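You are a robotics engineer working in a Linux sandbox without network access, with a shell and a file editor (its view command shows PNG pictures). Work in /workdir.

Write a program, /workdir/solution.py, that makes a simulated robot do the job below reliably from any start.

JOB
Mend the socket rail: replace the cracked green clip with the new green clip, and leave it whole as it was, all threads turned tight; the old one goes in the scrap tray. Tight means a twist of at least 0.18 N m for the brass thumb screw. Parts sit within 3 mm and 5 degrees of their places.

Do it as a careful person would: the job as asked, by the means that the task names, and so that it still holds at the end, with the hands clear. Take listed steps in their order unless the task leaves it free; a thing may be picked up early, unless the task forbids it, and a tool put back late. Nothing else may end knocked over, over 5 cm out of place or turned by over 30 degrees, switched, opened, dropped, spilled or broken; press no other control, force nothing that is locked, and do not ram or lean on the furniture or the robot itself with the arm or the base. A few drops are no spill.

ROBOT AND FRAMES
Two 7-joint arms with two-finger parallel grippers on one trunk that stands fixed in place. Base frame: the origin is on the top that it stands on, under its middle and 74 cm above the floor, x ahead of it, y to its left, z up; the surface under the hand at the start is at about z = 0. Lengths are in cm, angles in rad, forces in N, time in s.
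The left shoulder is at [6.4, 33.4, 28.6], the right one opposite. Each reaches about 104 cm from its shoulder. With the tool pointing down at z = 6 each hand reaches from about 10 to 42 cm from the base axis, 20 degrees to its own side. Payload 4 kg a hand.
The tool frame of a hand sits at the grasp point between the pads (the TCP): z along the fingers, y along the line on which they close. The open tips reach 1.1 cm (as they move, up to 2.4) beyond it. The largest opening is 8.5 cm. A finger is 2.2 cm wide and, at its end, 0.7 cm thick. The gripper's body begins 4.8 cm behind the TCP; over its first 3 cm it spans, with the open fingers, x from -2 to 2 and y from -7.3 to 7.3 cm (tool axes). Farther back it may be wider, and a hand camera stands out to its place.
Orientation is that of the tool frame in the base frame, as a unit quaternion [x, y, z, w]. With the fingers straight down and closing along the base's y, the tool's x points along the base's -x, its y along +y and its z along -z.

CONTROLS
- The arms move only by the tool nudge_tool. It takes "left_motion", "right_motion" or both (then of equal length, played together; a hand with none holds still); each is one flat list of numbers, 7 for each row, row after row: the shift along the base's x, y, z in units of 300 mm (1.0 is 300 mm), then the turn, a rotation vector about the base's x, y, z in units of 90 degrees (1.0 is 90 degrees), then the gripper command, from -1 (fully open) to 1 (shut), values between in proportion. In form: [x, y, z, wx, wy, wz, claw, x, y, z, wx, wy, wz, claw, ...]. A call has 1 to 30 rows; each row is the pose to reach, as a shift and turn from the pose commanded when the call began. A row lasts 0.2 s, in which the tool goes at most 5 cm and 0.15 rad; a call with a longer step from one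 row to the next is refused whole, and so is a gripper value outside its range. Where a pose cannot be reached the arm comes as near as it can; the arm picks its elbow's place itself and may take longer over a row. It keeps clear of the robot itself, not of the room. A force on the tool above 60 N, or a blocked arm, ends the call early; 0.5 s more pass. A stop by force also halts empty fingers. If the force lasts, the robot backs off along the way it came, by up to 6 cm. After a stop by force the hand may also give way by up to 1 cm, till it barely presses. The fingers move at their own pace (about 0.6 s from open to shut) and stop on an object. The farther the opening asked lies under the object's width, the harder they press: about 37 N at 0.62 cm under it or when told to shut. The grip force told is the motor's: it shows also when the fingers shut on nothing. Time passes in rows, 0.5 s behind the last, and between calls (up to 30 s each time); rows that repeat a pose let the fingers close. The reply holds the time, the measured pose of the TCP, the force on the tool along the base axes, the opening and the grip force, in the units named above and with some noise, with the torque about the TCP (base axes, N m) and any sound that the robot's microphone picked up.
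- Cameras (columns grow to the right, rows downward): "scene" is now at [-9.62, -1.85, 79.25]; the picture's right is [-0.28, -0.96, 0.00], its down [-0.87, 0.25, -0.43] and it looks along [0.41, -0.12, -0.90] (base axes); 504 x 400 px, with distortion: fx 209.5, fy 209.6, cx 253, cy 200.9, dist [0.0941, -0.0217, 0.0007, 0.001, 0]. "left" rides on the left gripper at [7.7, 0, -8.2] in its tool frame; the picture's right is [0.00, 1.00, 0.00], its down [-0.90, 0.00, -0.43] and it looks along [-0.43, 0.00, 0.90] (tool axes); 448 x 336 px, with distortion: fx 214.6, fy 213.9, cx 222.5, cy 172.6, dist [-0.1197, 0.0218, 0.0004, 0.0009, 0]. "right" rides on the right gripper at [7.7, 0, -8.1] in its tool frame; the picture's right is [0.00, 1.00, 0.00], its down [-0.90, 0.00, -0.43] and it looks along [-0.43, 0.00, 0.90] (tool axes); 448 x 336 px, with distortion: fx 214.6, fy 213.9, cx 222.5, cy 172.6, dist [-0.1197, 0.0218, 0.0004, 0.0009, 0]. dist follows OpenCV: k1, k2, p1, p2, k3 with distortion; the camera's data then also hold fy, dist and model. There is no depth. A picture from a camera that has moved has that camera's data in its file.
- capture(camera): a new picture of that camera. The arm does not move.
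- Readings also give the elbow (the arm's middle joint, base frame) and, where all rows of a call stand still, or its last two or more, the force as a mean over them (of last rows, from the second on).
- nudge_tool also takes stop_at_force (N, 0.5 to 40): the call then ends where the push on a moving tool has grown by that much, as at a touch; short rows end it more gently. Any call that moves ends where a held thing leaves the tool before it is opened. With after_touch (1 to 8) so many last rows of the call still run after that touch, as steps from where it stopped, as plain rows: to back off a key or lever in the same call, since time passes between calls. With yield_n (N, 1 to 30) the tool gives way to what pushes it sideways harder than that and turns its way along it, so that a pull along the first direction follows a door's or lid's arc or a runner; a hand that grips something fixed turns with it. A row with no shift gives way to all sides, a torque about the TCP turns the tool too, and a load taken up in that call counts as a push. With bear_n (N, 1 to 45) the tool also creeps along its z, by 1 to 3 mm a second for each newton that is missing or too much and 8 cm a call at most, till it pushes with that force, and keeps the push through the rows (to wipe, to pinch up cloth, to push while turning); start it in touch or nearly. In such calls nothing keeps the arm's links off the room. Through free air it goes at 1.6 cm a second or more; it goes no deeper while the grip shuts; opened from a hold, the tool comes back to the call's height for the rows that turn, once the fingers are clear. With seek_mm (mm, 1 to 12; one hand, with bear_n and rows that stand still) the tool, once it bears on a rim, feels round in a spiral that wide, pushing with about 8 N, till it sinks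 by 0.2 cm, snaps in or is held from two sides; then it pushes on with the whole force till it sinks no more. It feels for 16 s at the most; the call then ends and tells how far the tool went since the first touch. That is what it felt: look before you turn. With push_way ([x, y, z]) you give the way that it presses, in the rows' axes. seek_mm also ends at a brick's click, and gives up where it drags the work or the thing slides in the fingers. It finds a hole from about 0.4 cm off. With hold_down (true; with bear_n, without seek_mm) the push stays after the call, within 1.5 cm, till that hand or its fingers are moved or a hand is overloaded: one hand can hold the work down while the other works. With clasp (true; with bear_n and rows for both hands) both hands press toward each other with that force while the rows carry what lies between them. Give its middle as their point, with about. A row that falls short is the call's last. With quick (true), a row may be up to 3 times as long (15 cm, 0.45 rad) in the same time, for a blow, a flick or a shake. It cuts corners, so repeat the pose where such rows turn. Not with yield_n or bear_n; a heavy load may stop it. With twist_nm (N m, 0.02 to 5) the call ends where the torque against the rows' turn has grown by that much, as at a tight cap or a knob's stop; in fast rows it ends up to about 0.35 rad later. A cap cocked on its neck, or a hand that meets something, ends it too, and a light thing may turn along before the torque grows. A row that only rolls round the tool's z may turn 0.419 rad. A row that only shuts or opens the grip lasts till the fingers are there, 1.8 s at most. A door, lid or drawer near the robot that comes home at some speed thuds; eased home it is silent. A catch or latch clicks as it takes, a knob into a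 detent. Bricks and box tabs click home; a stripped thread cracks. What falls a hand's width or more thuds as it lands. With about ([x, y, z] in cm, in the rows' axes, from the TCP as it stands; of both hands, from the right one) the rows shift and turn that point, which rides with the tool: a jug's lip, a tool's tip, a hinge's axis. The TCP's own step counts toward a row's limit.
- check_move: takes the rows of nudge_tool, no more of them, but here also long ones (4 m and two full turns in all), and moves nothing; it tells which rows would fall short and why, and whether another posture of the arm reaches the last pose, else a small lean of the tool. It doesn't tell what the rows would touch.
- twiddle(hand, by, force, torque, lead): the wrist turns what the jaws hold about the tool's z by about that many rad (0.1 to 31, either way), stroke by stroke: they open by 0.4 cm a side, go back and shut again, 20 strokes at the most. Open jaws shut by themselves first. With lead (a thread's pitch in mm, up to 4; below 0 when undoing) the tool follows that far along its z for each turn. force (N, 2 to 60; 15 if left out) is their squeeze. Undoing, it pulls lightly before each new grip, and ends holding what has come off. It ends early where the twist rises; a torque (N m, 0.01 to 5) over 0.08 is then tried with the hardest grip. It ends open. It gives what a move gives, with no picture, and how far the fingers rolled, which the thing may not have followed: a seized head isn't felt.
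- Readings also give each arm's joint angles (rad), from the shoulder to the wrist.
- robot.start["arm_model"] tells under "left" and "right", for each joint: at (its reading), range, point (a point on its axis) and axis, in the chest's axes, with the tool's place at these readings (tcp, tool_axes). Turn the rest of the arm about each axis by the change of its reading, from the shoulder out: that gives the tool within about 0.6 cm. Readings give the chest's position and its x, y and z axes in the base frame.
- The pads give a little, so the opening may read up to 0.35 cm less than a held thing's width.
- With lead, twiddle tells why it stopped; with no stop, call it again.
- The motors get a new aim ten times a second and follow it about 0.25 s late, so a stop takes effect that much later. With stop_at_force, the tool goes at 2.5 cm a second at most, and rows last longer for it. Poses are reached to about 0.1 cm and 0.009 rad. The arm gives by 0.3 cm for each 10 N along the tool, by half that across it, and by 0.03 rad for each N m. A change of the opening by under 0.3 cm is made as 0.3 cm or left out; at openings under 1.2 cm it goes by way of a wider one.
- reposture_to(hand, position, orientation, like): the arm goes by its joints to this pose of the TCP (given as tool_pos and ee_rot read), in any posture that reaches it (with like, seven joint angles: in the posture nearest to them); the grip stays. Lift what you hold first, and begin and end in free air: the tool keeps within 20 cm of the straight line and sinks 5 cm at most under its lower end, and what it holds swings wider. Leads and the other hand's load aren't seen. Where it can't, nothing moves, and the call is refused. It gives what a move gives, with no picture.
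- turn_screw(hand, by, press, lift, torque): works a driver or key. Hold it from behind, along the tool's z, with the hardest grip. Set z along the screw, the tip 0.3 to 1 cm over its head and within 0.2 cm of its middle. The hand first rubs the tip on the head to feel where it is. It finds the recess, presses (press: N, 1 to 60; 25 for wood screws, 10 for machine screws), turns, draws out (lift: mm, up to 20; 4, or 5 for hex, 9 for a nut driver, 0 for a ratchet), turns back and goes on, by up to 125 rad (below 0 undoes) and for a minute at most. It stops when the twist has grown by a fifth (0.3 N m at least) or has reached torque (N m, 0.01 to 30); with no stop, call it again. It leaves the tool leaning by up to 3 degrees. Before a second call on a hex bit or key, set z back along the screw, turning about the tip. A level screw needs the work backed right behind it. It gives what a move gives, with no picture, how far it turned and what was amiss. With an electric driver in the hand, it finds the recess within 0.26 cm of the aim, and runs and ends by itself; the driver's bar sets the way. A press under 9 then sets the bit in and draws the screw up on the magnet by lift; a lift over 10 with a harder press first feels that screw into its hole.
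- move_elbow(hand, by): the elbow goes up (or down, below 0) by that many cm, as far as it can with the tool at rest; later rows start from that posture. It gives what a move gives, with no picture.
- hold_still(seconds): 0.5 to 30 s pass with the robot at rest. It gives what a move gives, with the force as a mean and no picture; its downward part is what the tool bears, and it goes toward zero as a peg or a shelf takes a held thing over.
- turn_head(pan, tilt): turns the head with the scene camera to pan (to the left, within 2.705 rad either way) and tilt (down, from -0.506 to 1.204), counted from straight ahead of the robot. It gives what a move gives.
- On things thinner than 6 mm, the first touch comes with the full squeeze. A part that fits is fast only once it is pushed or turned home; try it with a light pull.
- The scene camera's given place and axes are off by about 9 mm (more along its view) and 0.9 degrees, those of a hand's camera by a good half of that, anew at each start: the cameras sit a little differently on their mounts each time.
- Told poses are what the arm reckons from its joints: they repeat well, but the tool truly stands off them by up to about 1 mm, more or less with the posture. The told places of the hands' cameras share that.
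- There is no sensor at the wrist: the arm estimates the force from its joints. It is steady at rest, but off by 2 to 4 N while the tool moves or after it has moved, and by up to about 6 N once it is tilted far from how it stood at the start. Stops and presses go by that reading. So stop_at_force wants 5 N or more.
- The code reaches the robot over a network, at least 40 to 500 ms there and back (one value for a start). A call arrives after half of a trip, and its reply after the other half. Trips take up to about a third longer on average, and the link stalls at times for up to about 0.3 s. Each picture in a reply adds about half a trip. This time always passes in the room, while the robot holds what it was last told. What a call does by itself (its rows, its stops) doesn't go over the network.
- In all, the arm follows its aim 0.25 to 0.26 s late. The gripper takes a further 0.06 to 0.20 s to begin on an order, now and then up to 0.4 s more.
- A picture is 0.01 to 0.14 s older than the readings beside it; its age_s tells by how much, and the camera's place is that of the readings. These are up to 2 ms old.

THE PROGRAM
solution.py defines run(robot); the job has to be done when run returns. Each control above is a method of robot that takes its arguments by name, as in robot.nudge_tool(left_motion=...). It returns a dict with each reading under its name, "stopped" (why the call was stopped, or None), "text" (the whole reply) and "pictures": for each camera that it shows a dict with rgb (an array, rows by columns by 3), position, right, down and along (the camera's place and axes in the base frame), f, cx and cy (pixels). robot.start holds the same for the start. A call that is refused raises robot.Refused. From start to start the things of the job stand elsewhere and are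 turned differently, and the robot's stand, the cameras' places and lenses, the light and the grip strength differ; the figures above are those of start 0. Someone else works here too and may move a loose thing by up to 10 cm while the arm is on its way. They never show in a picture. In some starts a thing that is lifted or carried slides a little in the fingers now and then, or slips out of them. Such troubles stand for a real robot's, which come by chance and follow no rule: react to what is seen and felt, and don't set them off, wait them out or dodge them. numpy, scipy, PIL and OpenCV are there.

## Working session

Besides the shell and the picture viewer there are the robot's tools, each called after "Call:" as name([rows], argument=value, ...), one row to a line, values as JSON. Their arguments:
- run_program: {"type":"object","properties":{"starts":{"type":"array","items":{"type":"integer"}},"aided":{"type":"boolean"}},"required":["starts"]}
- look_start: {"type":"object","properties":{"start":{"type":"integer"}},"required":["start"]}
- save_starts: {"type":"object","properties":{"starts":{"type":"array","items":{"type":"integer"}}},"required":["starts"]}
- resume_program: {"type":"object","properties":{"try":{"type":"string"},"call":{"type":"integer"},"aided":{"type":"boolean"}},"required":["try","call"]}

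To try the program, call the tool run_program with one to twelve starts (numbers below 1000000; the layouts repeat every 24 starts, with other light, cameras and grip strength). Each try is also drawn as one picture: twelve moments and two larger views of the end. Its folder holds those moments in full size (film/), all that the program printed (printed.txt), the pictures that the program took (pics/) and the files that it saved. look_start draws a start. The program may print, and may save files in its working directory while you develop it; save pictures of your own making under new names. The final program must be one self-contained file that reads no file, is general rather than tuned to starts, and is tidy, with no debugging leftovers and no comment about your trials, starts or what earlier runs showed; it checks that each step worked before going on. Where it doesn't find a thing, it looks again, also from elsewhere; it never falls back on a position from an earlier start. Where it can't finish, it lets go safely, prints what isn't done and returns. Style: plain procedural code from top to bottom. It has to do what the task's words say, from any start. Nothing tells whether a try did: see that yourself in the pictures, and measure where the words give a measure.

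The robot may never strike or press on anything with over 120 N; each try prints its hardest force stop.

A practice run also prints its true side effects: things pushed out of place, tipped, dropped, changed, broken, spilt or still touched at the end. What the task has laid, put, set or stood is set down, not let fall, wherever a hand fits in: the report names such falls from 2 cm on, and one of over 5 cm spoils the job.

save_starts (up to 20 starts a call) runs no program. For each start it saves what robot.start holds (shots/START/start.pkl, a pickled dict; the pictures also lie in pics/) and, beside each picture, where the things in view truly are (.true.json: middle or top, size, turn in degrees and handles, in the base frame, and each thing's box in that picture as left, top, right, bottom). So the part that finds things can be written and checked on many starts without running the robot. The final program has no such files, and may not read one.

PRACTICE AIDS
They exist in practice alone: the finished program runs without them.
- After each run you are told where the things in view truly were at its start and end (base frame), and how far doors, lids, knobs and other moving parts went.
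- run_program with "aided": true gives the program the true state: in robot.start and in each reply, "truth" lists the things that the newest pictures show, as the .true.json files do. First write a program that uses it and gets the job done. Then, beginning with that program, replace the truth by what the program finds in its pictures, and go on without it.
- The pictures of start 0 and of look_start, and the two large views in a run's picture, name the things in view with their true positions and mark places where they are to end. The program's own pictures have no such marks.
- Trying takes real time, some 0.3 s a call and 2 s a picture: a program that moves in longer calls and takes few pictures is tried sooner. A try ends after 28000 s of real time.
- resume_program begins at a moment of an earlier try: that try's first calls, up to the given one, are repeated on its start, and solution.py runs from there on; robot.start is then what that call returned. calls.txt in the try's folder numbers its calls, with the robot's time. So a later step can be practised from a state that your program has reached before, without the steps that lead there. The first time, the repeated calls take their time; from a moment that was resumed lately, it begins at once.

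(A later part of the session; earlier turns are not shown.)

```bash
cd /workdir; ls; wc -l src/*.py; cat src/a_base.py
```

```text
__pycache__
dev
fk.sh
fs.sh
lay.py
mk.sh
pics
runs
shots
solution.py
src
start0
sw.sh
tw.sh
  200 src/a_base.py
  293 src/b_vision.py
  234 src/c_motion.py
  438 src/d_handle.py
  285 src/e_job.py
   95 src/z_dev.py
 1545 total
"""Mend the socket rail: swap the cracked green clip for the new one and put all the rest back as it was.

Lengths are in cm and angles in rad. A pose is a 4 x 4 matrix, in the base frame unless said otherwise.
A thing's own frame sits at the middle of its foot; the board's x runs along the rail to its open end.
`w` is what the program knows of the world: the last readings, and where each thing is and what carries it.
"""
from itertools import product
from types import SimpleNamespace

import cv2
import numpy as np
from numpy.linalg import inv, norm
from scipy.ndimage import map_coordinates
from scipy.optimize import least_squares
from scipy.sparse.csgraph import dijkstra
from scipy.spatial import ConvexHull
from scipy.spatial.transform import Rotation


# ---------------------------------------------------------------- geometry

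def pose(x=0, y=0, z=0, yaw=0, pitch=0, roll=0):
    """A pose, or an array of poses if any argument is an array."""
    values = np.stack(np.broadcast_arrays(x, y, z, yaw, pitch, roll), -1)
    flat = values.reshape(-1, 6)
    poses = np.tile(np.eye(4), (len(flat), 1, 1))
    poses[:, :3, :3] = Rotation.from_euler('ZYX', flat[:, 3:]).as_matrix()
    poses[:, :3, 3] = flat[:, :3]
    return poses.reshape(values.shape[:-1] + (4, 4))


def apply(place, points):
    return np.asarray(points, float) @ np.swapaxes(place[..., :3, :3], -1, -2) + place[..., None, :3, 3]


def yaw_of(place):
    return np.arctan2(place[1, 0], place[0, 0])


def lean_of(place):
    return np.arccos(np.clip(place[..., 2, 2], -1, 1))


def apart(a, b):
    """The distance and the angle between poses."""
    cosine = (np.sum(a[..., :3, :3] * b[..., :3, :3], (-1, -2)) - 1) / 2
    return norm(a[..., :3, 3] - b[..., :3, 3], axis=-1), np.arccos(np.clip(cosine, -1, 1))


def near(a, b, distance, angle):
    far, turned = apart(a, b)
    return (far < distance) & (turned < angle)


def grid(*axes):
    return np.array(list(product(*axes)), float)


def box(length, width, height, foot=np.eye(4), skin=0.0):
    """A solid: its middle, its half sizes, its corners, and a skin that the robot keeps out of."""
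    half = np.array([length, width, height]) / 2
    middle = foot @ pose(z=height / 2)
    return SimpleNamespace(middle=middle, half=half, skin=skin, corners=apply(middle, grid(*[(-1, 1)] * 3) * half))


def drum(diameter, height, foot=np.eye(4)):
    solid = box(0, 0, height, foot)
    angle, level = grid(np.arange(24) * np.pi / 12, (0, height)).T
    solid.half[:2] = diameter / 2
    solid.corners = apply(foot, np.c_[np.cos(angle) * diameter / 2, np.sin(angle) * diameter / 2, level])
    return solid


def rod(start, end, radius):
    x, y, z = np.subtract(end, start)
    return box(0, 0, norm([x, y, z]), pose(*start, np.arctan2(y, x), np.arctan2(np.hypot(x, y), z)), radius)


# ---------------------------------------------------------------- the things and the robot

BOARD_TOP = 2.2
RAIL_TOP = 0.9
CLIP_TOP = 1.6
HOLE = 8.5
SEATS = {'red': -16.1, 'white': -12.29, 'yellow': -8.48, 'cracked': -4.67, 'orange': -0.86, 'blue': 2.95, 'stop': 7.4}
RETURNS = {'new': SEATS['cracked'], 'orange': SEATS['orange'], 'blue': SEATS['blue']}
SOCKETS = {'red': 1.8, 'white': 1.9, 'yellow': 2.0, 'green': 2.2, 'orange': 2.5, 'blue': 2.7}
CLIPS = ('red', 'white', 'yellow', 'cracked', 'orange', 'blue', 'new')
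PARTS = (*CLIPS, 'stop', 'green socket')
ROUND = ('screw', 'green socket')
TOPS = {'table': 0, 'board': BOARD_TOP, 'tray': 0.4, 'stop': 0, **dict.fromkeys(CLIPS, CLIP_TOP)}
ENTRY = 9.7  # where a clip stands just clear of the rail's tip
HANGS = {'stop': 0.6, 'green socket': 1.2, 'screw': CLIP_TOP}  # how far a part is lifted before all of it is clear
THREAD = 31  # how far the screw turns in its thread
TIGHT = 0.32  # N m; well over the twist that the job asks for, since the wrist only estimates it
TITLES = {'board': 'board', 'stop': 'end stop', 'screw': 'thumb screw', 'tray': 'scrap tray',
          'green socket': 'green socket', **{name: name + ' clip' for name in CLIPS}}
SCREW_IN_STOP = pose(HOLE - SEATS['stop'])
SCREW_LAID = pose(3.6, 0, 1.3, pitch=-1.57)  # out of the end stop, it lies level on its knob
SHEET = pose(roll=np.radians(64)) @ pose(y=14.85)

# The first solid of a shape is the one that is looked for in pictures; of a socket, that is its dark mouth.
SHAPES = {
    'board': [box(39, 8.4, BOARD_TOP), box(25.1, 2, RAIL_TOP, pose(-5.45, 0, BOARD_TOP)),
              box(1.5, 5, 1.6, pose(-18.75, 0, BOARD_TOP))],
    'hole': [drum(0.66, 0.01)],
    'stop': [box(5, 3.4, CLIP_TOP)],
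    'screw': [drum(2.6, 1.6, pose(z=2.8)), drum(1.2, 0.6, pose(z=2.2)), drum(0.6, 2.2)],
    'tray': [box(12.4, 9.4, 0.1, pose(z=2.5), skin=-np.inf)] + [box(13, 0.4, 2.6, pose(y=y), 0.4) for y in (-4.8, 4.8)]
            + [box(0.4, 10, 2.6, pose(x), 0.4) for x in (-6.3, 6.3)],
    'leaflet': [box(42, 29.7, 0.1, SHEET, skin=1.5), box(42, 17, 1, pose(y=8.5), skin=1.5),
                box(30, 8, 18, pose(y=13), skin=1.5)],
    **{name: [box(3.8, 3.4, CLIP_TOP), drum(0.9, 1.2, pose(z=CLIP_TOP))] for name in CLIPS},
    **{name + ' socket': [drum(size - 0.6, 0.01, pose(z=3.6)), drum(size, 3.6)] for name, size in SOCKETS.items()},
}

HANDS = ('left', 'right')
OTHER = {'left': 'right', 'right': 'left'}
SHOULDER = {'left': np.array([6, 33, 28.57]), 'right': np.array([6, -33, 28.57])}
WRIST_SENSE = {'left': 1, 'right': -1}  # the way the last joint turns about the tool's z
UPPER_ARM, FOREARM, WRIST = 42.08, 31.43, 30.95
WIDE_OPEN = 8.5
SLACK = 1.3  # how much wider than a thing the fingers open
SQUEEZE = 0.9  # how much narrower than a thing they are told to close
DOWN = pose(roll=np.pi)
HOVER = pose(z=-6)  # from a grasp to the pose from which the hand looks before it
HEAD = rod((-16, 0, 74), (-16, 0, 84), 10)
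MAST = np.linspace((1.6, 0, 11), (-17, 0, 72), 5)
TRUNK = [drum(9.2, 9), box(19.5, 7, 4, pose(-1.5, 0, 8), skin=0.5)]
TRUNK += [rod(low, high, 2.5) for low, high in zip(MAST, MAST[1:])]
TRUNK += [rod(top * (1, 1, 0), top, 4.8) for top in SHOULDER.values()]
TRUNK += [rod(top - (0, 0, 2), top, 7) for top in SHOULDER.values()]


def where(w, name):
    if name == 'table':
        return np.eye(4)
    if name in HANDS:
        place = pose(*w.told[name + '_tool_pos'])
        place[:3, :3] = Rotation.from_quat(w.told[name + '_ee_rot']).as_matrix()
        return place
    return where(w, w.on[name]) @ w.at[name]


def note(w, name, place, on=None):
    """Remember where a thing is, and with `on` what carries it from now on."""
    w.on[name] = on or w.on.get(name, 'table')
    w.at[name] = inv(where(w, w.on[name])) @ place


def imagine(w, name, on, at):
    """The world as it would be if a thing were at a pose on a carrier."""
    return SimpleNamespace(**vars(w) | {'on': w.on | {name: on}, 'at': w.at | {name: at}})


def rides(w, name, carrier):
    return name == carrier or (name in w.on and rides(w, w.on[name], carrier))


def riders(w, carrier):
    return [name for name in w.on if rides(w, name, carrier)]


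def on_rail(w, along):
    return where(w, 'board') @ pose(along, 0, BOARD_TOP)


def along_rail(w, name):
    return (inv(where(w, 'board')) @ where(w, name))[0, 3]


def engaged(w, name):
    """Whether the rail holds a clip or the end stop, so that it can only slide."""
    return name in (*CLIPS, 'stop') and w.on.get(name) == 'board' and along_rail(w, name) < 7.9


def toppled(w, name):
    return lean_of(where(w, name)) > 0.25


def bare(w, name):
    """Whether a part is the end stop and has lost its screw."""
    return name == 'stop' and w.on['screw'] != 'stop'


def corners(w, name):
    return apply(where(w, name), np.vstack([solid.corners for solid in SHAPES[name]]))


def finger_reach(opening):
    """How far the finger tips stand out beyond the TCP."""
    return np.sqrt(5.715 ** 2 - (opening / 2 - 0.71) ** 2) - 3.645


def arm_solids(w, hand):
    tool, elbow = where(w, hand), w.told[hand + '_elbow']
    wrist, palm, camera, left, right, tips = apply(tool, [(0, 0, -WRIST), (0, 0, -8), (6, 0, -13), (0, -4.5, -5),
                                                          (0, 4.5, -5), (0, 0, -3)])
    return [rod(SHOULDER[hand], elbow, 6.5), rod(elbow, wrist, 6), rod(wrist, palm, 4.6), rod(palm, camera, 4.6),
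            rod(left, right, 3.5), rod(palm, tips, 5.5)]
```

```bash
cd /workdir; cat src/c_motion.py
```

```text
# ---------------------------------------------------------------- moving

def to_arm(hand, tools):
    """Tool poses as their arm sees them: the wrist's bearing and distance, the TCP's height, pitch, lean and roll."""
    x, y, _ = (tools[:, :3, 3] - WRIST * tools[:, :3, 2] - SHOULDER[hand]).T
    angles = Rotation.from_matrix((pose(yaw=-np.arctan2(y, x)) @ tools @ DOWN)[:, :3, :3]).as_euler('YXZ')
    return np.c_[np.arctan2(y, x), np.hypot(x, y), tools[:, 2, 3], angles]


def from_arm(hand, values):
    tools = pose(z=values[:, 2], yaw=values[:, 0])
    wrist = SHOULDER[hand][:2] + values[:, 1:2] * tools[:, :2, 0]
    tools[:, :3, :3] = tools[:, :3, :3] @ Rotation.from_euler('YXZ', values[:, 3:]).as_matrix() @ DOWN[:3, :3]
    tools[:, :2, 3] = wrist + WRIST * tools[:, :2, 2]
    return tools


def stretch(hand, tools):
    return norm(tools[:, :3, 3] - WRIST * tools[:, :3, 2] - SHOULDER[hand], axis=1)


def elbow_for(hand, tools):
    """Where the elbow is at these tool poses when it stands as high as it can."""
    x, y, z = (tools[:, :3, 3] - WRIST * tools[:, :3, 2] - SHOULDER[hand]).T
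    span = stretch(hand, tools)
    rise = np.arccos(np.clip((UPPER_ARM ** 2 + span ** 2 - FOREARM ** 2) / (2 * UPPER_ARM * span), -1, 1))
    return SHOULDER[hand] + UPPER_ARM * pose(yaw=np.arctan2(y, x), pitch=-rise - np.arcsin(z / span))[:, :3, 0]


def way_to(w, hand, tools):
    """How much work it is to get the hand to these poses, the other hand's making way included."""
    change = to_arm(hand, tools) - to_arm(hand, where(w, hand)[None])
    return abs(change) @ (0.2, 0.005, 0.005, 0.2, 0.2, 0.2) + (0 if w.parked[OTHER[hand]] else 0.7)


def room_around(w, points, fixed, ignore=None):
    """The distance from points to the nearest of the fixed solids and the things, save what `ignore` carries."""
    solids = [(solid.middle, solid) for solid in fixed]
    for name in w.on:
        if not rides(w, name, ignore):
            place = where(w, name)
            solids += [(place @ solid.middle, solid) for solid in SHAPES[name]]
    flat = np.ascontiguousarray(points.reshape(-1, 3).T)
    room = np.full(flat.shape[1], np.inf)
    for middle, solid in solids:
        beyond = np.maximum(abs(middle[:3, :3].T @ (flat - middle[:3, 3:])) - solid.half[:, None], 0)
        room = np.minimum(room, np.sqrt((beyond * beyond).sum(0)) - solid.skin)
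    return room.reshape(points.shape[:-1])


def hand_balls(opening):
    """The hand as balls in the tool frame: x, y, z, radius."""
    y, z = opening / 2, finger_reach(opening)
    side = np.array([(0.8, y + 0.35, z - 0.3, 0.35), (-0.8, y + 0.35, z - 0.3, 0.35), (0, y + 0.7, z - 1.6, 0.8),
                     (0, y + 0.7, z - 3, 0.9), (1.2, y + 0.6, z - 4.7, 0.9), (-1.2, y + 0.6, z - 4.7, 0.9),
                     (0, y + 2, z - 5.6, 1.4), (0, 5.2, -8, 1.8), (5.5, 2.5, -17, 3)])
    middle = [(0, 0, -10.5, 4.3), (0, 0, -15, 4.6), (0, 0, -20, 4.6), (0, 0, -25, 4.8), (7.7, 0, -9.5, 2.5),
              (6, 0, -12.5, 2.5)]
    return np.vstack([side, side * (1, -1, 1, 1), middle])


def load_balls(w, hand):
    """What the hand holds, as balls in the tool frame."""
    lattice = grid((-1, 0, 1), (-1, 0, 1), (-1, 1))
    points = [point for name in riders(w, hand) for solid in SHAPES[name]
              for point in apply(inv(where(w, hand)) @ where(w, name) @ solid.middle, lattice * solid.half)]
    return np.c_[np.reshape(points, (-1, 3)), np.zeros(len(points))]


def clearance(w, hand, tools, balls, ignore=None, alone=False):
    """For each tool pose, the room round the arm and the hand's balls; below 0 where it collides or can't reach."""
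    shoulder, span = SHOULDER[hand], stretch(hand, tools)
    bearing, _, _, _, lean, roll = to_arm(hand, tools).T
    wrist, elbow = tools[:, :3, 3] - WRIST * tools[:, :3, 2], elbow_for(hand, tools)
    elbow_ahead = np.sum((elbow - shoulder) * pose(yaw=bearing)[:, :3, 0], 1)
    result = np.min([3 * (span - 24.6), 3 * (72.9 - span), 30 * (2.85 - abs(bearing)), elbow_ahead - 1,
                     30 * (2.85 - abs(roll) - abs(lean)), np.sum((wrist - elbow) * tools[:, :3, 2], 1) + 12], 0)
    able = result > -8
    wrist, elbow, along = wrist[able, None], elbow[able, None], np.linspace(0, 1, 6)[:, None]
    points = np.concatenate([apply(tools[able], balls[:, :3]), wrist + along * (elbow - wrist),
                             elbow + along[1:4] * (shoulder - elbow)], 1)
    radii = np.r_[balls[:, 3], [6] * 9]
    fixed = TRUNK + [HEAD] + ([] if alone else arm_solids(w, OTHER[hand]))
    room = np.min([room_around(w, points, fixed, ignore or hand),
                   points[..., 2], (w.wall_offsets - points[..., :2] @ w.wall_normals.T).min(2)], 0)
    result[able] = np.minimum(result[able], (room - radii).min(1))
    return result


def follow(w, hand, tools, opening=None, **options):
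    """Send the tool through poses, one a row. False if the arm was stopped or fell short."""
    if opening is not None:
        w.jaws[hand] = opening
    for first in range(0, len(tools), 20):
        start, part = where(w, hand), np.asarray(tools)[first:first + 20]
        turns = Rotation.from_matrix(part[:, :3, :3] @ start[:3, :3].T).as_rotvec()
        rows = np.c_[(part[:, :3, 3] - start[:3, 3]) / 30, turns / (np.pi / 2),
                     np.full(len(part), 1 - 2 * w.jaws[hand] / WIDE_OPEN)]
        w.told = w.robot.nudge_tool(**{hand + '_motion': np.vstack([rows, rows[-1]]).ravel().tolist()}, **options)
        if w.told['stopped'] or not near(where(w, hand), part[-1], 0.6, 0.05):
            return False
    return True


def line(start, goal, step):
    distance, angle = apart(start, goal)
    share = np.linspace(0, 1, int(max(distance / step, angle / 0.12)) + 2)[1:, None]
    turn = Rotation.from_matrix(goal[:3, :3] @ start[:3, :3].T).as_rotvec()
    tools = pose(*(start[:3, 3] + share * (goal[:3, 3] - start[:3, 3])).T)
    tools[:, :3, :3] = Rotation.from_rotvec(share * turn).as_matrix() @ start[:3, :3]
    return tools


def glide(w, hand, goal, step=2.0, **options):
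    return follow(w, hand, line(where(w, hand), goal, step), **options)


def set_jaws(w, hand, opening):
    if opening != w.jaws[hand]:
        follow(w, hand, [where(w, hand)] * 3, opening)


def raise_elbow(w, hand):
    """The elbow swings out as the tool rolls; bring it back up to where the ways are planned for."""
    sag = elbow_for(hand, where(w, hand)[None])[0] - w.told[hand + '_elbow']
    if norm(sag) > 8:
        w.told = w.robot.move_elbow(hand=hand, by=min(sag[2], 40))


def sweep(hand, keys, step):
    """Tool poses along the legs between key poses, which are given as the arm sees them, with a halt at each."""
    legs = [keys[:1]]
    for a, b in zip(keys, keys[1:]):
        rough = from_arm(hand, np.linspace(a, b, 6))
        distance, angle = apart(rough[1:], rough[:-1])
        count = 5 * max(distance.max() / step, angle.max() / min(0.13, 0.08 * step))
        if count > 0.02:
            legs += [np.linspace(a, b, int(count) + 2)[1:], [b]]
    return from_arm(hand, np.vstack(legs + [keys[-1]]))


def route(w, hand, start, goal, opening):
    """Key poses of a short and low free way from start to goal, or None. Legs are checked only as they are needed."""
    ends = np.array([start, goal])
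    a, b = to_arm(hand, ends)
    balls = np.vstack([hand_balls(opening), load_balls(w, hand)])
    margin, height_cost = (1.0, 0.3) if riders(w, hand) else (1.5, 0.01)
    room = clearance(w, hand, ends, balls)
    if room[1] < -0.1:
        return None

    def free(tools):
        gone = norm(tools[:, None, :2, 3] - ends[:, :2, 3], axis=2)
        wanted = (np.minimum(room / 2, room - 0.05) + gone * margin / 8).min(1)
        return clearance(w, hand, tools, balls) >= np.minimum(wanted, margin)

    chance = np.random.default_rng(0)
    keys = a + chance.random((500, 6)) * (b - a) + chance.normal(size=(500, 6)) * (0.25, 9, 0, 0.15, 0.1, 0.6)
    keys = np.r_[[a, b] * 11, keys * (1, 1, 0, 1, 1, 1)]
    lifts = np.resize(np.repeat((0, 1.2, 2.4, 4, 6, 8, 11, 15, 20, 26, 34), 2), len(keys))
    keys[:, 2] = np.maximum(keys[:, 2], min(a[2], b[2]) + lifts)
    keys = keys[free(from_arm(hand, keys)) & (keys[:, 1] > 15) & (abs(keys[:, 5]) < np.pi)]
    heights = keys[:, 2] - keys[:, 2].min()
    costs = norm((keys[:, None] - keys) * (40, 1, 1, 30, 30, 10), axis=2)
    costs = 5 + costs * (1 + height_cost * np.maximum(heights[:, None], heights))
    for _ in range(700):
        towards_goal = dijkstra(costs.T.copy(), indices=1, return_predecessors=True)[1]
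        path = [0]
        while towards_goal[path[-1]] >= 0:
            path.append(towards_goal[path[-1]])
        blocked = [leg for leg in zip(path, path[1:]) if not free(sweep(hand, keys[[*leg]], 1.2)).all()]
        if not blocked:
            return keys[path] if len(path) > 1 else None
        for leg in blocked:
            costs[leg] = np.inf
            costs[[*leg]] += 1
    return None


def travel(w, hand, goal, opening=None):
    """Take the hand, and what it holds, round everything to a pose. False if it didn't get there."""
    opening = opening or w.jaws[hand]
    if opening < w.jaws[hand] and where(w, hand)[2, 3] > 12:
        set_jaws(w, hand, opening)
    keys = route(w, hand, where(w, hand), goal, w.told[hand + '_gripper_width'])
    w.parked[hand] = False
    if keys is None:
        return False
    tools = sweep(hand, keys, 2.0 if riders(w, hand) else 4.0)
    for part in np.array_split(tools, len(tools) // 9 + 1):
        kept_up = follow(w, hand, part)
        raise_elbow(w, hand)
        if not kept_up:
            return False
    set_jaws(w, hand, opening)
    return True


def park(w, hand):
    """Take a hand as far out of the other's way as the room allows."""
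    if w.parked[hand]:
        return
    tools = from_arm(hand, grid(np.arange(-1.5, 1.6, 0.25), (26, 36), (16, 32), [0], [0], [0]))
    work = np.vstack([corners(w, name)[:, :2] for name in ('board', 'tray', 'new') if name in w.on])
    swept = np.linspace(work, SHOULDER[OTHER[hand]][:2], 8).reshape(-1, 2)
    away = norm(tools[:, None, :2, 3] - swept, axis=2).min(1)
    room = clearance(w, hand, tools, hand_balls(WIDE_OPEN))
    merit = np.minimum(away, 32) / 4 + np.minimum(room, 3) / 4 - way_to(w, hand, tools)
    if not any(room[k] > 0.6 and travel(w, hand, tools[k]) for k in np.argsort(-merit)):
        raise RuntimeError(f'the {hand} hand finds no way to a resting place')
    w.parked[hand] = True


def visit(w, point, distance, hands=HANDS, skip=0, shun=()):
    """Bring a hand's camera over a point on the table, far from the shunned viewpoints. Gives the hand, or None."""
    yaw, pitch = grid(np.arange(12) * np.pi / 6, (-0.5, -0.25, 0, 0.25, 0.5, 0.75)).T
    tools = pose(*point[:2], 2, yaw, -pitch) @ DOWN @ pose(z=-distance)
    eyes = apply(tools, [(7.7, 0, -8.2)])
    sight = eyes + np.linspace(0, 0.85, 12)[:, None] * ((*point[:2], 2) - eyes)
    open_sight = np.minimum(room_around(w, sight, TRUNK).min(1), 3)
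    novelty = np.min([norm(eyes[:, 0] - viewpoint, axis=1) for viewpoint in shun], 0, initial=25) / 2
    options = []
    for hand in hands:
        room = np.clip(clearance(w, hand, tools, hand_balls(WIDE_OPEN), alone=True) - 0.6, 0, 4)
        cramped = np.maximum(32 - stretch(hand, tools), 0) / 8
        cost = way_to(w, hand, tools) + abs(pitch - 0.25) + cramped - open_sight - novelty - room / 2
        options += [(cost[k], hand, k) for k in np.flatnonzero(room)]
    for _, hand, k in sorted(options)[skip:skip + 4]:
        park(w, OTHER[hand])
        if travel(w, hand, tools[k], WIDE_OPEN):
            return hand
    return None
```

```bash
cd /workdir; cat src/d_handle.py
```

```text
# ---------------------------------------------------------------- keeping track of things

def over(w, name, place, margin=0):
    return name in w.on and all(abs(inv(where(w, name)) @ place)[:2, 3] < SHAPES[name][0].half[:2] + margin)


def ground(w, name, place):
    """What a loose part rests on at this place."""
    for clip in ('cracked', 'new') if name == 'green socket' else ():
        if norm((where(w, clip) - place)[:2, 3]) < 0.8 and lean_of(place) < 0.5:
            return clip
    return 'board' if over(w, 'board', place) else 'tray' if over(w, 'tray', place) else 'table'


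def landmark(w, name):
    """What to look at in order to find a thing: for a socket on a clip, that clip."""
    return w.on[name] if w.on[name] in CLIPS else name


def resting(w, place, on):
    return pose(*place[:2, 3], where(w, on)[2, 3] + TOPS[on], yaw_of(place))


def vacant(w, name, place):
    """Whether a thing could be at this place; two clips, or a clip and the end stop, cannot share one."""
    blocks = {*CLIPS, 'stop'}
    return name not in blocks or all(apart(where(w, other), place)[0] > 3 for other in blocks & set(w.on) - {name})


def candidates(w, view, name, around, spread):
    """Rough poses within `spread` of `around` at which a thing may be, each with what it would rest on."""
    for level in (0, BOARD_TOP) if name in PARTS else [around[2, 3]]:
        best = spot(w, view, name, pose(*around[:2, 3], level, yaw_of(around)), spread)
        for turn in () if best is None else (0, np.pi / 2) if name in PARTS else [0]:
            guess = best @ pose(yaw=turn)
            if guess[:3, 0] @ around[:3, 0] < 0 and name != 'leaflet':
                guess = guess @ pose(yaw=np.pi)
            on = ground(w, name, guess) if name in PARTS else None
            yield resting(w, guess, on) if on else guess, on


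def see(w, view, name, spread=0):
    """Update where a thing is from a view: close to where it was, or else within `spread`. False if it isn't seen."""
    around, on = where(w, name if name in w.on else 'board'), None
    place, support = fit(w, view, name, around) if name in w.on else (None, 0)
    if spread and support < (0.65 if name == 'cracked' else 0.8):
        to_beat = support + 0.1
        for guess, below in candidates(w, view, name, around, spread):
            found, match = fit(w, view, name, fit(w, view, name, guess, 0.8)[0])
            merit = match - 0.08 * abs(found[:3, 1] @ around[:3, 0])
            if merit > to_beat and vacant(w, name, found):
                place, support, on, to_beat = found, match, below, merit
    if support < (0.4 if name in ('leaflet', 'cracked', 'tray') else 0.55):
        return False
    if name == 'cracked' and near(place, around, 0.8, 0.2):  # its broken outline cannot tell so slight a turn
        place = pose(*place[:3, 3], yaw_of(around))
    note(w, name, place, on)
    return True


def pin(w, view, mark):
    """A dark hole is a sharper landmark than an outline: if it shows well, shift what carries it to fit it."""
    place, support = fit(w, view, mark, where(w, mark))
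    if support > 0.75:
        note(w, w.on[mark], pose(*(place - where(w, mark))[:3, 3]) @ where(w, w.on[mark]))


def look(w, hand, name):
    """Look with a hand's camera for a thing, and for the board if that is close by. False if the thing isn't seen."""
    view = capture(w, hand)
    if over(w, 'board', where(w, hand), 10) and see(w, view, 'board'):
        pin(w, view, 'hole')
    elif rides(w, name, 'board'):
        return False
    if name == 'board' or toppled(w, name):
        return True
    seen = see(w, view, name, 0 if engaged(w, name) or name == 'tray' else 14)
    if seen and w.on['green socket'] == name and not engaged(w, name):
        pin(w, view, 'green socket')
    return seen


def search(w, name):
    """Look for a thing from more and more places until a hand's camera has seen it from close by; gives that view."""
    last = where(w, name if name in w.on else 'board')[:2, 3]
    behind_arms = [top[:2] * 1.45 for top in SHOULDER.values()]
    ring = [last + 22 * np.array([np.cos(angle), np.sin(angle)]) for angle in np.arange(6) * np.pi / 3]
    points = [last] * (name in w.on) + sorted(behind_arms, key=lambda point: norm(point - last))[:1] + ring
    for skip, point in product((0, 5), points):
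        hand = visit(w, point, 20, skip=skip)
        if not any(see(w, capture(w, camera), name, 70) for camera in (hand, 'scene') if camera):
            continue
        hand = visit(w, where(w, name)[:2, 3], 12 if name in CLIPS else 18, skip=skip)
        if hand:
            view = capture(w, hand)
            if name != 'board' and rides(w, name, 'board'):
                see(w, view, 'board')
            if see(w, view, name, 12):
                return view
    raise RuntimeError(f'the {TITLES[name]} is nowhere to be seen')


def views_round(w, point):
    """Slanting views of a point from several sides."""
    views = []
    for _ in range(4):
        shun = [point + (0, 0, 20)] + [view.eye[:3, 3] for view in views]
        views.append(capture(w, visit(w, point, 12, shun=shun) or 'scene'))
    return views


def socket_on_stud(w, views):
    """Whether the green socket stands on a clip. The new clip is found afresh, as the socket may have struck it."""
    if not toppled(w, 'new'):
        see(w, max(views, key=lambda view: fit(w, view, 'new', where(w, 'new'))[1]), 'new', 5)
    for clip, view in product(('new', 'cracked'), views):
        if not toppled(w, clip):
            seated = imagine(w, 'green socket', clip, pose(z=CLIP_TOP))
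            place = where(seated, 'green socket')
            found, support = fit(seated, view, 'green socket', place)
            if support > 0.75 and apart(found, place)[0] < 0.6:
                note(w, 'green socket', place, clip)
                return True
    return False


def knob_shows(w, views, stop):
    """Whether the screw's knob shows where it would be if the screw stood in an end stop at that pose."""
    seated = imagine(imagine(w, 'stop', 'table', stop), 'screw', 'stop', SCREW_IN_STOP)
    knob = apply(where(seated, 'screw'), [(0, 0, 3.4)])
    signs = [(tint(view, 'brass') - 0.4) * (1 - hidden(seated, view, 'screw')) for view in views]
    return sum(sample(sign, project(view, knob))[0] for sign, view in zip(signs, views)) > 0


def way_round(views, place):
    """The bare end stop fills the same space four ways round; its hole and its groove are darker than its faces."""
    places = place @ pose(0, 0, 0.8, *grid((0, np.pi), [0], (0, np.pi)).T) @ pose(z=-0.8)
    marks = np.r_[apply(SCREW_IN_STOP, [(0, 0, CLIP_TOP)]), grid((-2, 0, 2), [0], [0])]
    merit = 0
    for view in views:
        left, middle, right = (sample(view.hue[..., LIGHT], project(view, apply(places, marks + (0, y, 0))))
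                               for y in (-1, 0, 1))
        facing = ((inv(places) @ view.eye)[:, 2:3, 3] - 0.8) * (marks[:, 2] - 0.8) > 3
        merit += np.sum(facing * (np.minimum(left, right) - middle - 0.1), 1)
    return places[merit.argmax()]


def recover(w, name):
    """Find a part that has fallen, however it lies, and the socket or the screw that may have come off it."""
    stance, leeway = (SCREW_LAID, 0.15) if name == 'screw' else (np.eye(4), 0.25)
    for _ in range(4):
        last = where(w, name)
        views = views_round(w, last[:3, 3])
        if name == 'green socket' and socket_on_stud(w, views):
            return
        if name == 'screw' and knob_shows(w, views, where(w, 'stop')):
            note(w, name, where(w, 'stop') @ SCREW_IN_STOP, 'stop')
            return
        note(w, name, last, 'table')
        place, score = lie_of(w, views, name)
        if name in ROUND:  # its y may as well be level
            place = place @ pose(yaw=np.arctan2(place[2, 1], place[2, 0]))
        emptied = name == 'stop' and not knob_shows(w, views, place)
        if emptied:
            place = way_round(views, place)
        if score > 0.012:
            foot = place @ inv(stance)
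            on = ground(w, name, foot)
            note(w, name, resting(w, foot, on) @ stance if lean_of(foot) < leeway else place, on)
            if apart(place, last)[0] < 7:
                break
    else:
        raise RuntimeError(f'the {TITLES[name]} has fallen and is nowhere to be seen')
    if name == 'new' and w.on['green socket'] != 'cracked':
        recover(w, 'green socket')
    if emptied and not bare(w, name):
        recover(w, 'screw')


# ---------------------------------------------------------------- handling things

def lying_grasps(w, name, body):
    """Ways to hold a toppled part from any side that is up, with the tips past its middle; a socket also endwise."""
    place, half = where(w, name), body.half
    axes, sides = {'screw': ([1], 8), 'green socket': ([0, 1, 2], 2)}.get(name, ([0, 1], 2))
    axis, side, pitch, shift = grid(axes, np.arange(sides) * 2 * np.pi / sides, np.arange(42) * 0.15, (-0.7, 0, 0.7)).T
    across = place @ body.middle @ pose(yaw=(axis == 0) * np.pi / 2, roll=(axis == 2) * np.pi / 2)
    tools = across @ pose(yaw=side, pitch=pitch) @ pose(shift, 0, 1.0 if name in ROUND else 0.3)
    widths, tilt, skew = 2 * half[axis.astype(int)], lean_of(tools @ DOWN), abs(tools[:, 2, 1])
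    tools[:, 2, 3] = np.maximum(tools[:, 2, 3], TOPS[w.on[name]] + 0.3 + 1.1 * np.sin(tilt))
    tools = inv(place) @ tools @ pose(z=-finger_reach(widths))
    usable = (tilt < 1.1) & (skew < 0.45)
    return tools[usable], widths[usable], (tilt + 4 * skew + 5 * abs(shift))[usable]


def grasps(w, name):
    """Ways to hold a thing: tool poses in its frame, its width between the fingers, and how awkward each way is."""
    body = max(SHAPES[name], key=lambda solid: solid.half.prod())
    if toppled(w, name):
        return lying_grasps(w, name, body)
    if name == 'screw':
        yaws, pitches, tips = np.arange(12) * np.pi / 6, np.arange(-3, 4) * 0.04, 2.8
    elif name == 'green socket':
        yaws, pitches, tips = np.arange(8) * np.pi / 4, (0, 0.2, 0.4), 1.5
    else:
        yaws, pitches, tips = np.arange(4) * np.pi / 2, np.arange(-5, 6) * 0.15, 0.55
    yaw, pitch = grid(yaws, pitches).T
    widths = 2 * np.where(abs(np.cos(yaw)) > 0.7, body.half[1], body.half[0])
    height = tips + 0.6 * np.cos(pitch) + 0.8 * abs(np.sin(pitch))
    tools = pose(0, 0, height, yaw, -pitch) @ DOWN @ pose(z=0.6 - finger_reach(widths))
    leaning = abs(pitch) * (60 if name == 'screw' else 3) + (pitch < 0)
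    return tools, widths, leaning + (widths > widths.min()) * (6 if name == 'stop' else 1)


def effort(w, name, places):
    """How awkward it is to hold a thing at each of the places: hands x grasps x places, infinite where impossible."""
    tools, widths, awkward = grasps(w, name)
    spins = pose(yaw=np.arange(0, 2 * np.pi, 0.4 if w.on[name] == 'stop' else 7))
    costs = np.full((2, len(tools), len(places)), np.inf)
    for (h, hand), width in product(enumerate(HANDS), set(widths)):
        at = (np.asarray(places)[None] @ tools[widths == width, None]).reshape(-1, 4, 4)
        balls, span = np.vstack(hand_balls(width + SLACK) @ spins), stretch(hand, at)
        fingers, body = (np.minimum(*(clearance(w, hand, each, balls[part], name, True) for each in (at, at @ HOVER)))
                         for part in (balls[:, 3] < 1, balls[:, 3] >= 1))
        strains = [5 * (0.3 - fingers), 1.5 - body, (30 - span) / 8, (span - 70) / 6, 6 * (lean_of(at @ DOWN) - 0.85)]
        cost = np.maximum(strains, 0).sum(0)
        costs[h, widths == width] = np.where(np.minimum(fingers, body) < 0, np.inf, cost).reshape(-1, len(places))
    return costs + awkward[:, None] / 2


def free_places(w, name, point):
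    """Places on the table round a point, in line with the board, that leave room for a thing and the fingers."""
    board = where(w, 'board')
    places = board @ pose(*grid(np.arange(-45, 46, 3), np.r_[-44.7:-8:3, 8.7:30:3]).T)
    feet = [corners(w, each) for each in ('board', 'tray', 'leaflet', 'new')] + [solid.corners for solid in TRUNK]
    feet = np.vstack(feet)
    sides = ConvexHull(feet[feet[:, 2] < 0.5, :2]).equations
    on_table = (places[:, :2, 3] @ sides[:, :2].T + sides[:, 2]).max(1) < 0
    places = places[on_table & (room_around(w, places[:, :3, 3] + (0, 0, 1), TRUNK, name) > 4.4)]
    distance = norm(places[:, :2, 3] - point[:2], axis=1)
    return places[np.argsort(distance)[:50]], np.sort(distance)[:50]


def can_carry(w, hand, name, grasp, width, goal):
    start, end = (above(w, name, place) @ grasp for place in (where(w, name), goal))
    return route(imagine(w, name, hand, inv(grasp)), hand, start, end, width) is not None


def above(w, name, place):
    """Where a carried thing is just clear of a place."""
    return pose(z=1.1 + HANGS.get(name, 0) + 2.6 * (ground(w, name, place) == 'tray')) @ place


def approach(w, name, goals, extra=0.0, sliding=False):
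    """Put open fingers round a thing, in a grasp that also suits one of the goals (all of them, for sliding).

    Gives the grip: its hand, grasp and width, the goal's number, and how the thing rests. None if no grasp serves.
    """
    tools, widths, _ = grasps(w, name)
    setbacks, only_hidden = np.zeros((2, len(tools), 1)), False
    if sliding:
        setbacks[:, widths > widths.min()] = np.inf
    for _ in range(14):
        place, mark = where(w, name), landmark(w, name)
        costs = effort(w, name, np.r_[[place], goals()])
        there = costs[..., 1:].max(2, keepdims=True) if sliding else costs[..., 1:] + extra
        costs = costs[..., :1] + there + setbacks + [way_to(w, hand, place @ tools)[:, None] for hand in HANDS]
        h, g, goal = np.unravel_index(costs.argmin(), costs.shape)
        if costs[h, g, goal] == np.inf:
            return None
        hand, grasp = HANDS[h], tools[g]
        park(w, OTHER[hand])
        if not sliding and not can_carry(w, hand, name, grasp, widths[g], goals()[goal]):
            setbacks[h, g] += 3
        elif not travel(w, hand, place @ grasp @ HOVER, widths[g] + SLACK):
            setbacks[h, g] += 10
        elif not look(w, hand, mark) and not only_hidden:
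            setbacks[h, g] += 1
            search(w, 'board')
            if not engaged(w, mark):
                search(w, mark)
            only_hidden = near(where(w, name), place, 0.8, 0.15)
        elif near(where(w, name), place, 0.8, 0.15):
            target = where(w, name) @ grasp
            if glide(w, hand, target @ HOVER) and glide(w, hand, target, 0.5, stop_at_force=9):
                return SimpleNamespace(name=name, hand=hand, grasp=grasp, width=widths[g], goal=goal,
                                       on=w.on[name], toppled=toppled(w, name))
            setbacks[h, near(tools, grasp, 3, 0.1 if w.told['stopped'] else 0.35)] += 2
            glide(w, hand, target @ HOVER)
    raise RuntimeError(f'the fingers do not get round the {TITLES[name]}')


def settle(w, hand, target):
    """Take out what is left of the tool's error."""
    return near(where(w, hand), target, 0.08, 0.01) or glide(w, hand, target)


def holding(w, grip):
    misfit = abs(w.told[grip.hand + '_gripper_width'] - grip.width)
    return misfit < (0.6 if grip.toppled else 0.35) and w.told[grip.hand + '_grip_force'] > 8


def take(w, name, goals, extra=0.0, sliding=False):
    """Grip a thing as approach() chooses. Gives the grip, or None."""
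    for _ in range(4):
        grip = approach(w, name, goals, extra, sliding)
        if grip is None:
            return None
        squeeze = 0.53 if name == w.on['screw'] else SQUEEZE  # the jaws stay wider than the knob of a loose screw
        set_jaws(w, grip.hand, grip.width - squeeze)
        if holding(w, grip):
            note(w, name, where(w, grip.hand) @ inv(grip.grasp), grip.hand)
            return grip
        withdraw(w, grip.hand, max(grip.width, w.told[grip.hand + '_gripper_width']))
        if grip.toppled:
            recover(w, name)
            return None
        see(w, search(w, 'board'), landmark(w, name), 20)
    raise RuntimeError(f'the {TITLES[name]} cannot be gripped')


def withdraw(w, hand, width):
    set_jaws(w, hand, min(width + SLACK, WIDE_OPEN))
    glide(w, hand, where(w, hand) @ HOVER, 1.5)


def release(w, grip, on):
    """Let go of a thing that now rests on `on`, and back off."""
    note(w, grip.name, resting(w, where(w, grip.name), on), on)
    if grip.name == w.on['screw']:
        note(w, 'screw', where(w, 'stop') @ SCREW_IN_STOP)
    withdraw(w, grip.hand, grip.width)


def lower(w, grip, place):
    """Lower the held thing until it rests on a place, feeling about for a stud or a hole. False if it stays high."""
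    shifts, leeway = [(0, 0)], 1.2
    if grip.name in ROUND:
        shifts, leeway = [(0, 0), (1, 0), (-1, 0), (0, 1), (0, -1), (2, 0), (-2, 0), (3, 0), (-3, 0)], 0.8
    for x, y in 0.27 * np.array(shifts):
        aim = place @ pose(*apply(pose(yaw=yaw_of(grip.grasp)), [(x, y, 0)])[0])
        settle(w, grip.hand, above(w, grip.name, aim) @ grip.grasp)
        glide(w, grip.hand, aim @ grip.grasp, 0.25, stop_at_force=7)
        if near(where(w, grip.name), aim, leeway, 0.05):
            return True
        glide(w, grip.hand, above(w, grip.name, aim) @ grip.grasp, 0.5)
    return False


def set_down(w, grip, on, goal):
    """Carry the held thing to its goal on `on` and let go. Failing that, put it back, or find it if it has fallen."""
    hand, name, origin = grip.hand, grip.name, where(w, grip.name)

    def bring_over(place):
        return holding(w, grip) and travel(w, hand, above(w, name, place) @ grip.grasp) and holding(w, grip)

    glide(w, hand, above(w, name, origin) @ grip.grasp, 0.5)
    if name == w.on['screw']:
        note(w, 'screw', where(w, 'stop') @ SCREW_IN_STOP @ pose(z=-HANGS['stop']))
    for _ in range(3):
        place = goal()
        if bring_over(place) and (on in ('table', 'stop') or look(w, hand, on)) and near(goal(), place, 0.8, 0.15):
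            if lower(w, grip, goal()) and holding(w, grip):
                release(w, grip, on)
                if grip.toppled or not look(w, hand, landmark(w, name)):
                    recover(w, name)
                return w.on[name] == on and not toppled(w, name)
    if bring_over(origin) and lower(w, grip, origin):
        release(w, grip, grip.on)
        search(w, 'board' if on == 'table' else on)
    elif holding(w, grip):
        raise RuntimeError(f'the {TITLES[name]} cannot be set down')
    else:
        release(w, grip, ground(w, name, where(w, name)))
    recover(w, name)
    return False


def stopovers(w, name, goals, extra):
    """Places on the table where a thing can be gripped anew, and their costs; a toppled one is turned up for them."""
    places, distance = free_places(w, name, (where(w, name) + goals[0])[:3, 3] / 2)
    if name == 'screw':
        places = places @ pose(yaw=2.4 * np.arange(len(places))) @ SCREW_LAID
    halfway = imagine(w, name, 'table', places[0])
    onward = (effort(halfway, name, goals) + extra).min(2, keepdims=True)
    costs = (effort(halfway, name, places) + onward).min((0, 1)) + distance / 20
    if name == 'screw':
        k, roll = grid(np.argsort(costs)[:12], np.arange(8) * np.pi / 4).T
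        return places[k.astype(int)] @ pose(yaw=roll), costs[k.astype(int)]
    if not toppled(w, name):
        return places, costs
    up = where(w, name)[2]
    k, lean, yaw = grid(np.argsort(costs)[:20:2], (0, 0.4, 0.8, np.pi / 2), np.arange(8) * np.pi / 4).T
    poses = places[k.astype(int)] @ pose(yaw=yaw, pitch=-lean) @ pose(yaw=-np.arctan2(up[1], up[0]))
    poses[:, 2, 3] -= np.hstack(clouds_of(name, poses))[..., 2].min(1)
    return poses, costs[k.astype(int)] + 8 * np.sqrt(lean)


def carry(w, name, on, goals, extra=0.0):
    """Lift a thing and set it down on `on` at the handiest of the goals, by way of the table if need be."""
    for _ in range(10):
        support, targets = on, goals
        ready = name == 'screw' or not (toppled(w, name) or bare(w, name))
        grip = take(w, name, goals, extra) if ready else None
        if grip is None:
            places, costs = stopovers(w, name, goals(), extra)
            support, targets = 'table', lambda: places
            grip = take(w, name, targets, costs)
        if grip is None:
            continue
        arrived = set_down(w, grip, support, lambda: targets()[grip.goal])
        if (arrived and targets is goals) or w.on[name] == on == 'tray':
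            return grip.hand
        if arrived and bare(w, name):
            carry(w, 'screw', name, lambda: where(w, name) @ SCREW_IN_STOP @ pose(yaw=np.arange(12) * np.pi / 6))
    raise RuntimeError(f'the {TITLES[name]} cannot be brought to its place')


def slide(w, name, along):
    """Slide a clip along the rail's line, in stages if need be, and check that the board has not simply come along."""
    stage = along
    for _ in range(8):
        grip = take(w, name, lambda: on_rail(w, np.linspace(along_rail(w, name), stage, 6)), sliding=True)
        if grip is None:
            stage += 0.4 * (along_rail(w, name) - stage)
            continue
        start, end = on_rail(w, np.array([along_rail(w, name), stage])) @ grip.grasp
        follow(w, grip.hand, np.r_[line(where(w, grip.hand), start, 0.3), line(start, end, 0.5)], stop_at_force=12)
        left_at, stage = resting(w, where(w, name), 'board'), along
        release(w, grip, 'board')
        if not look(w, grip.hand, name):
            search(w, 'board')
            note(w, name, left_at)
        if near(where(w, name), on_rail(w, along), 0.4, 0.1):
            return
    raise RuntimeError(f'the {TITLES[name]} does not slide to its place')
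```

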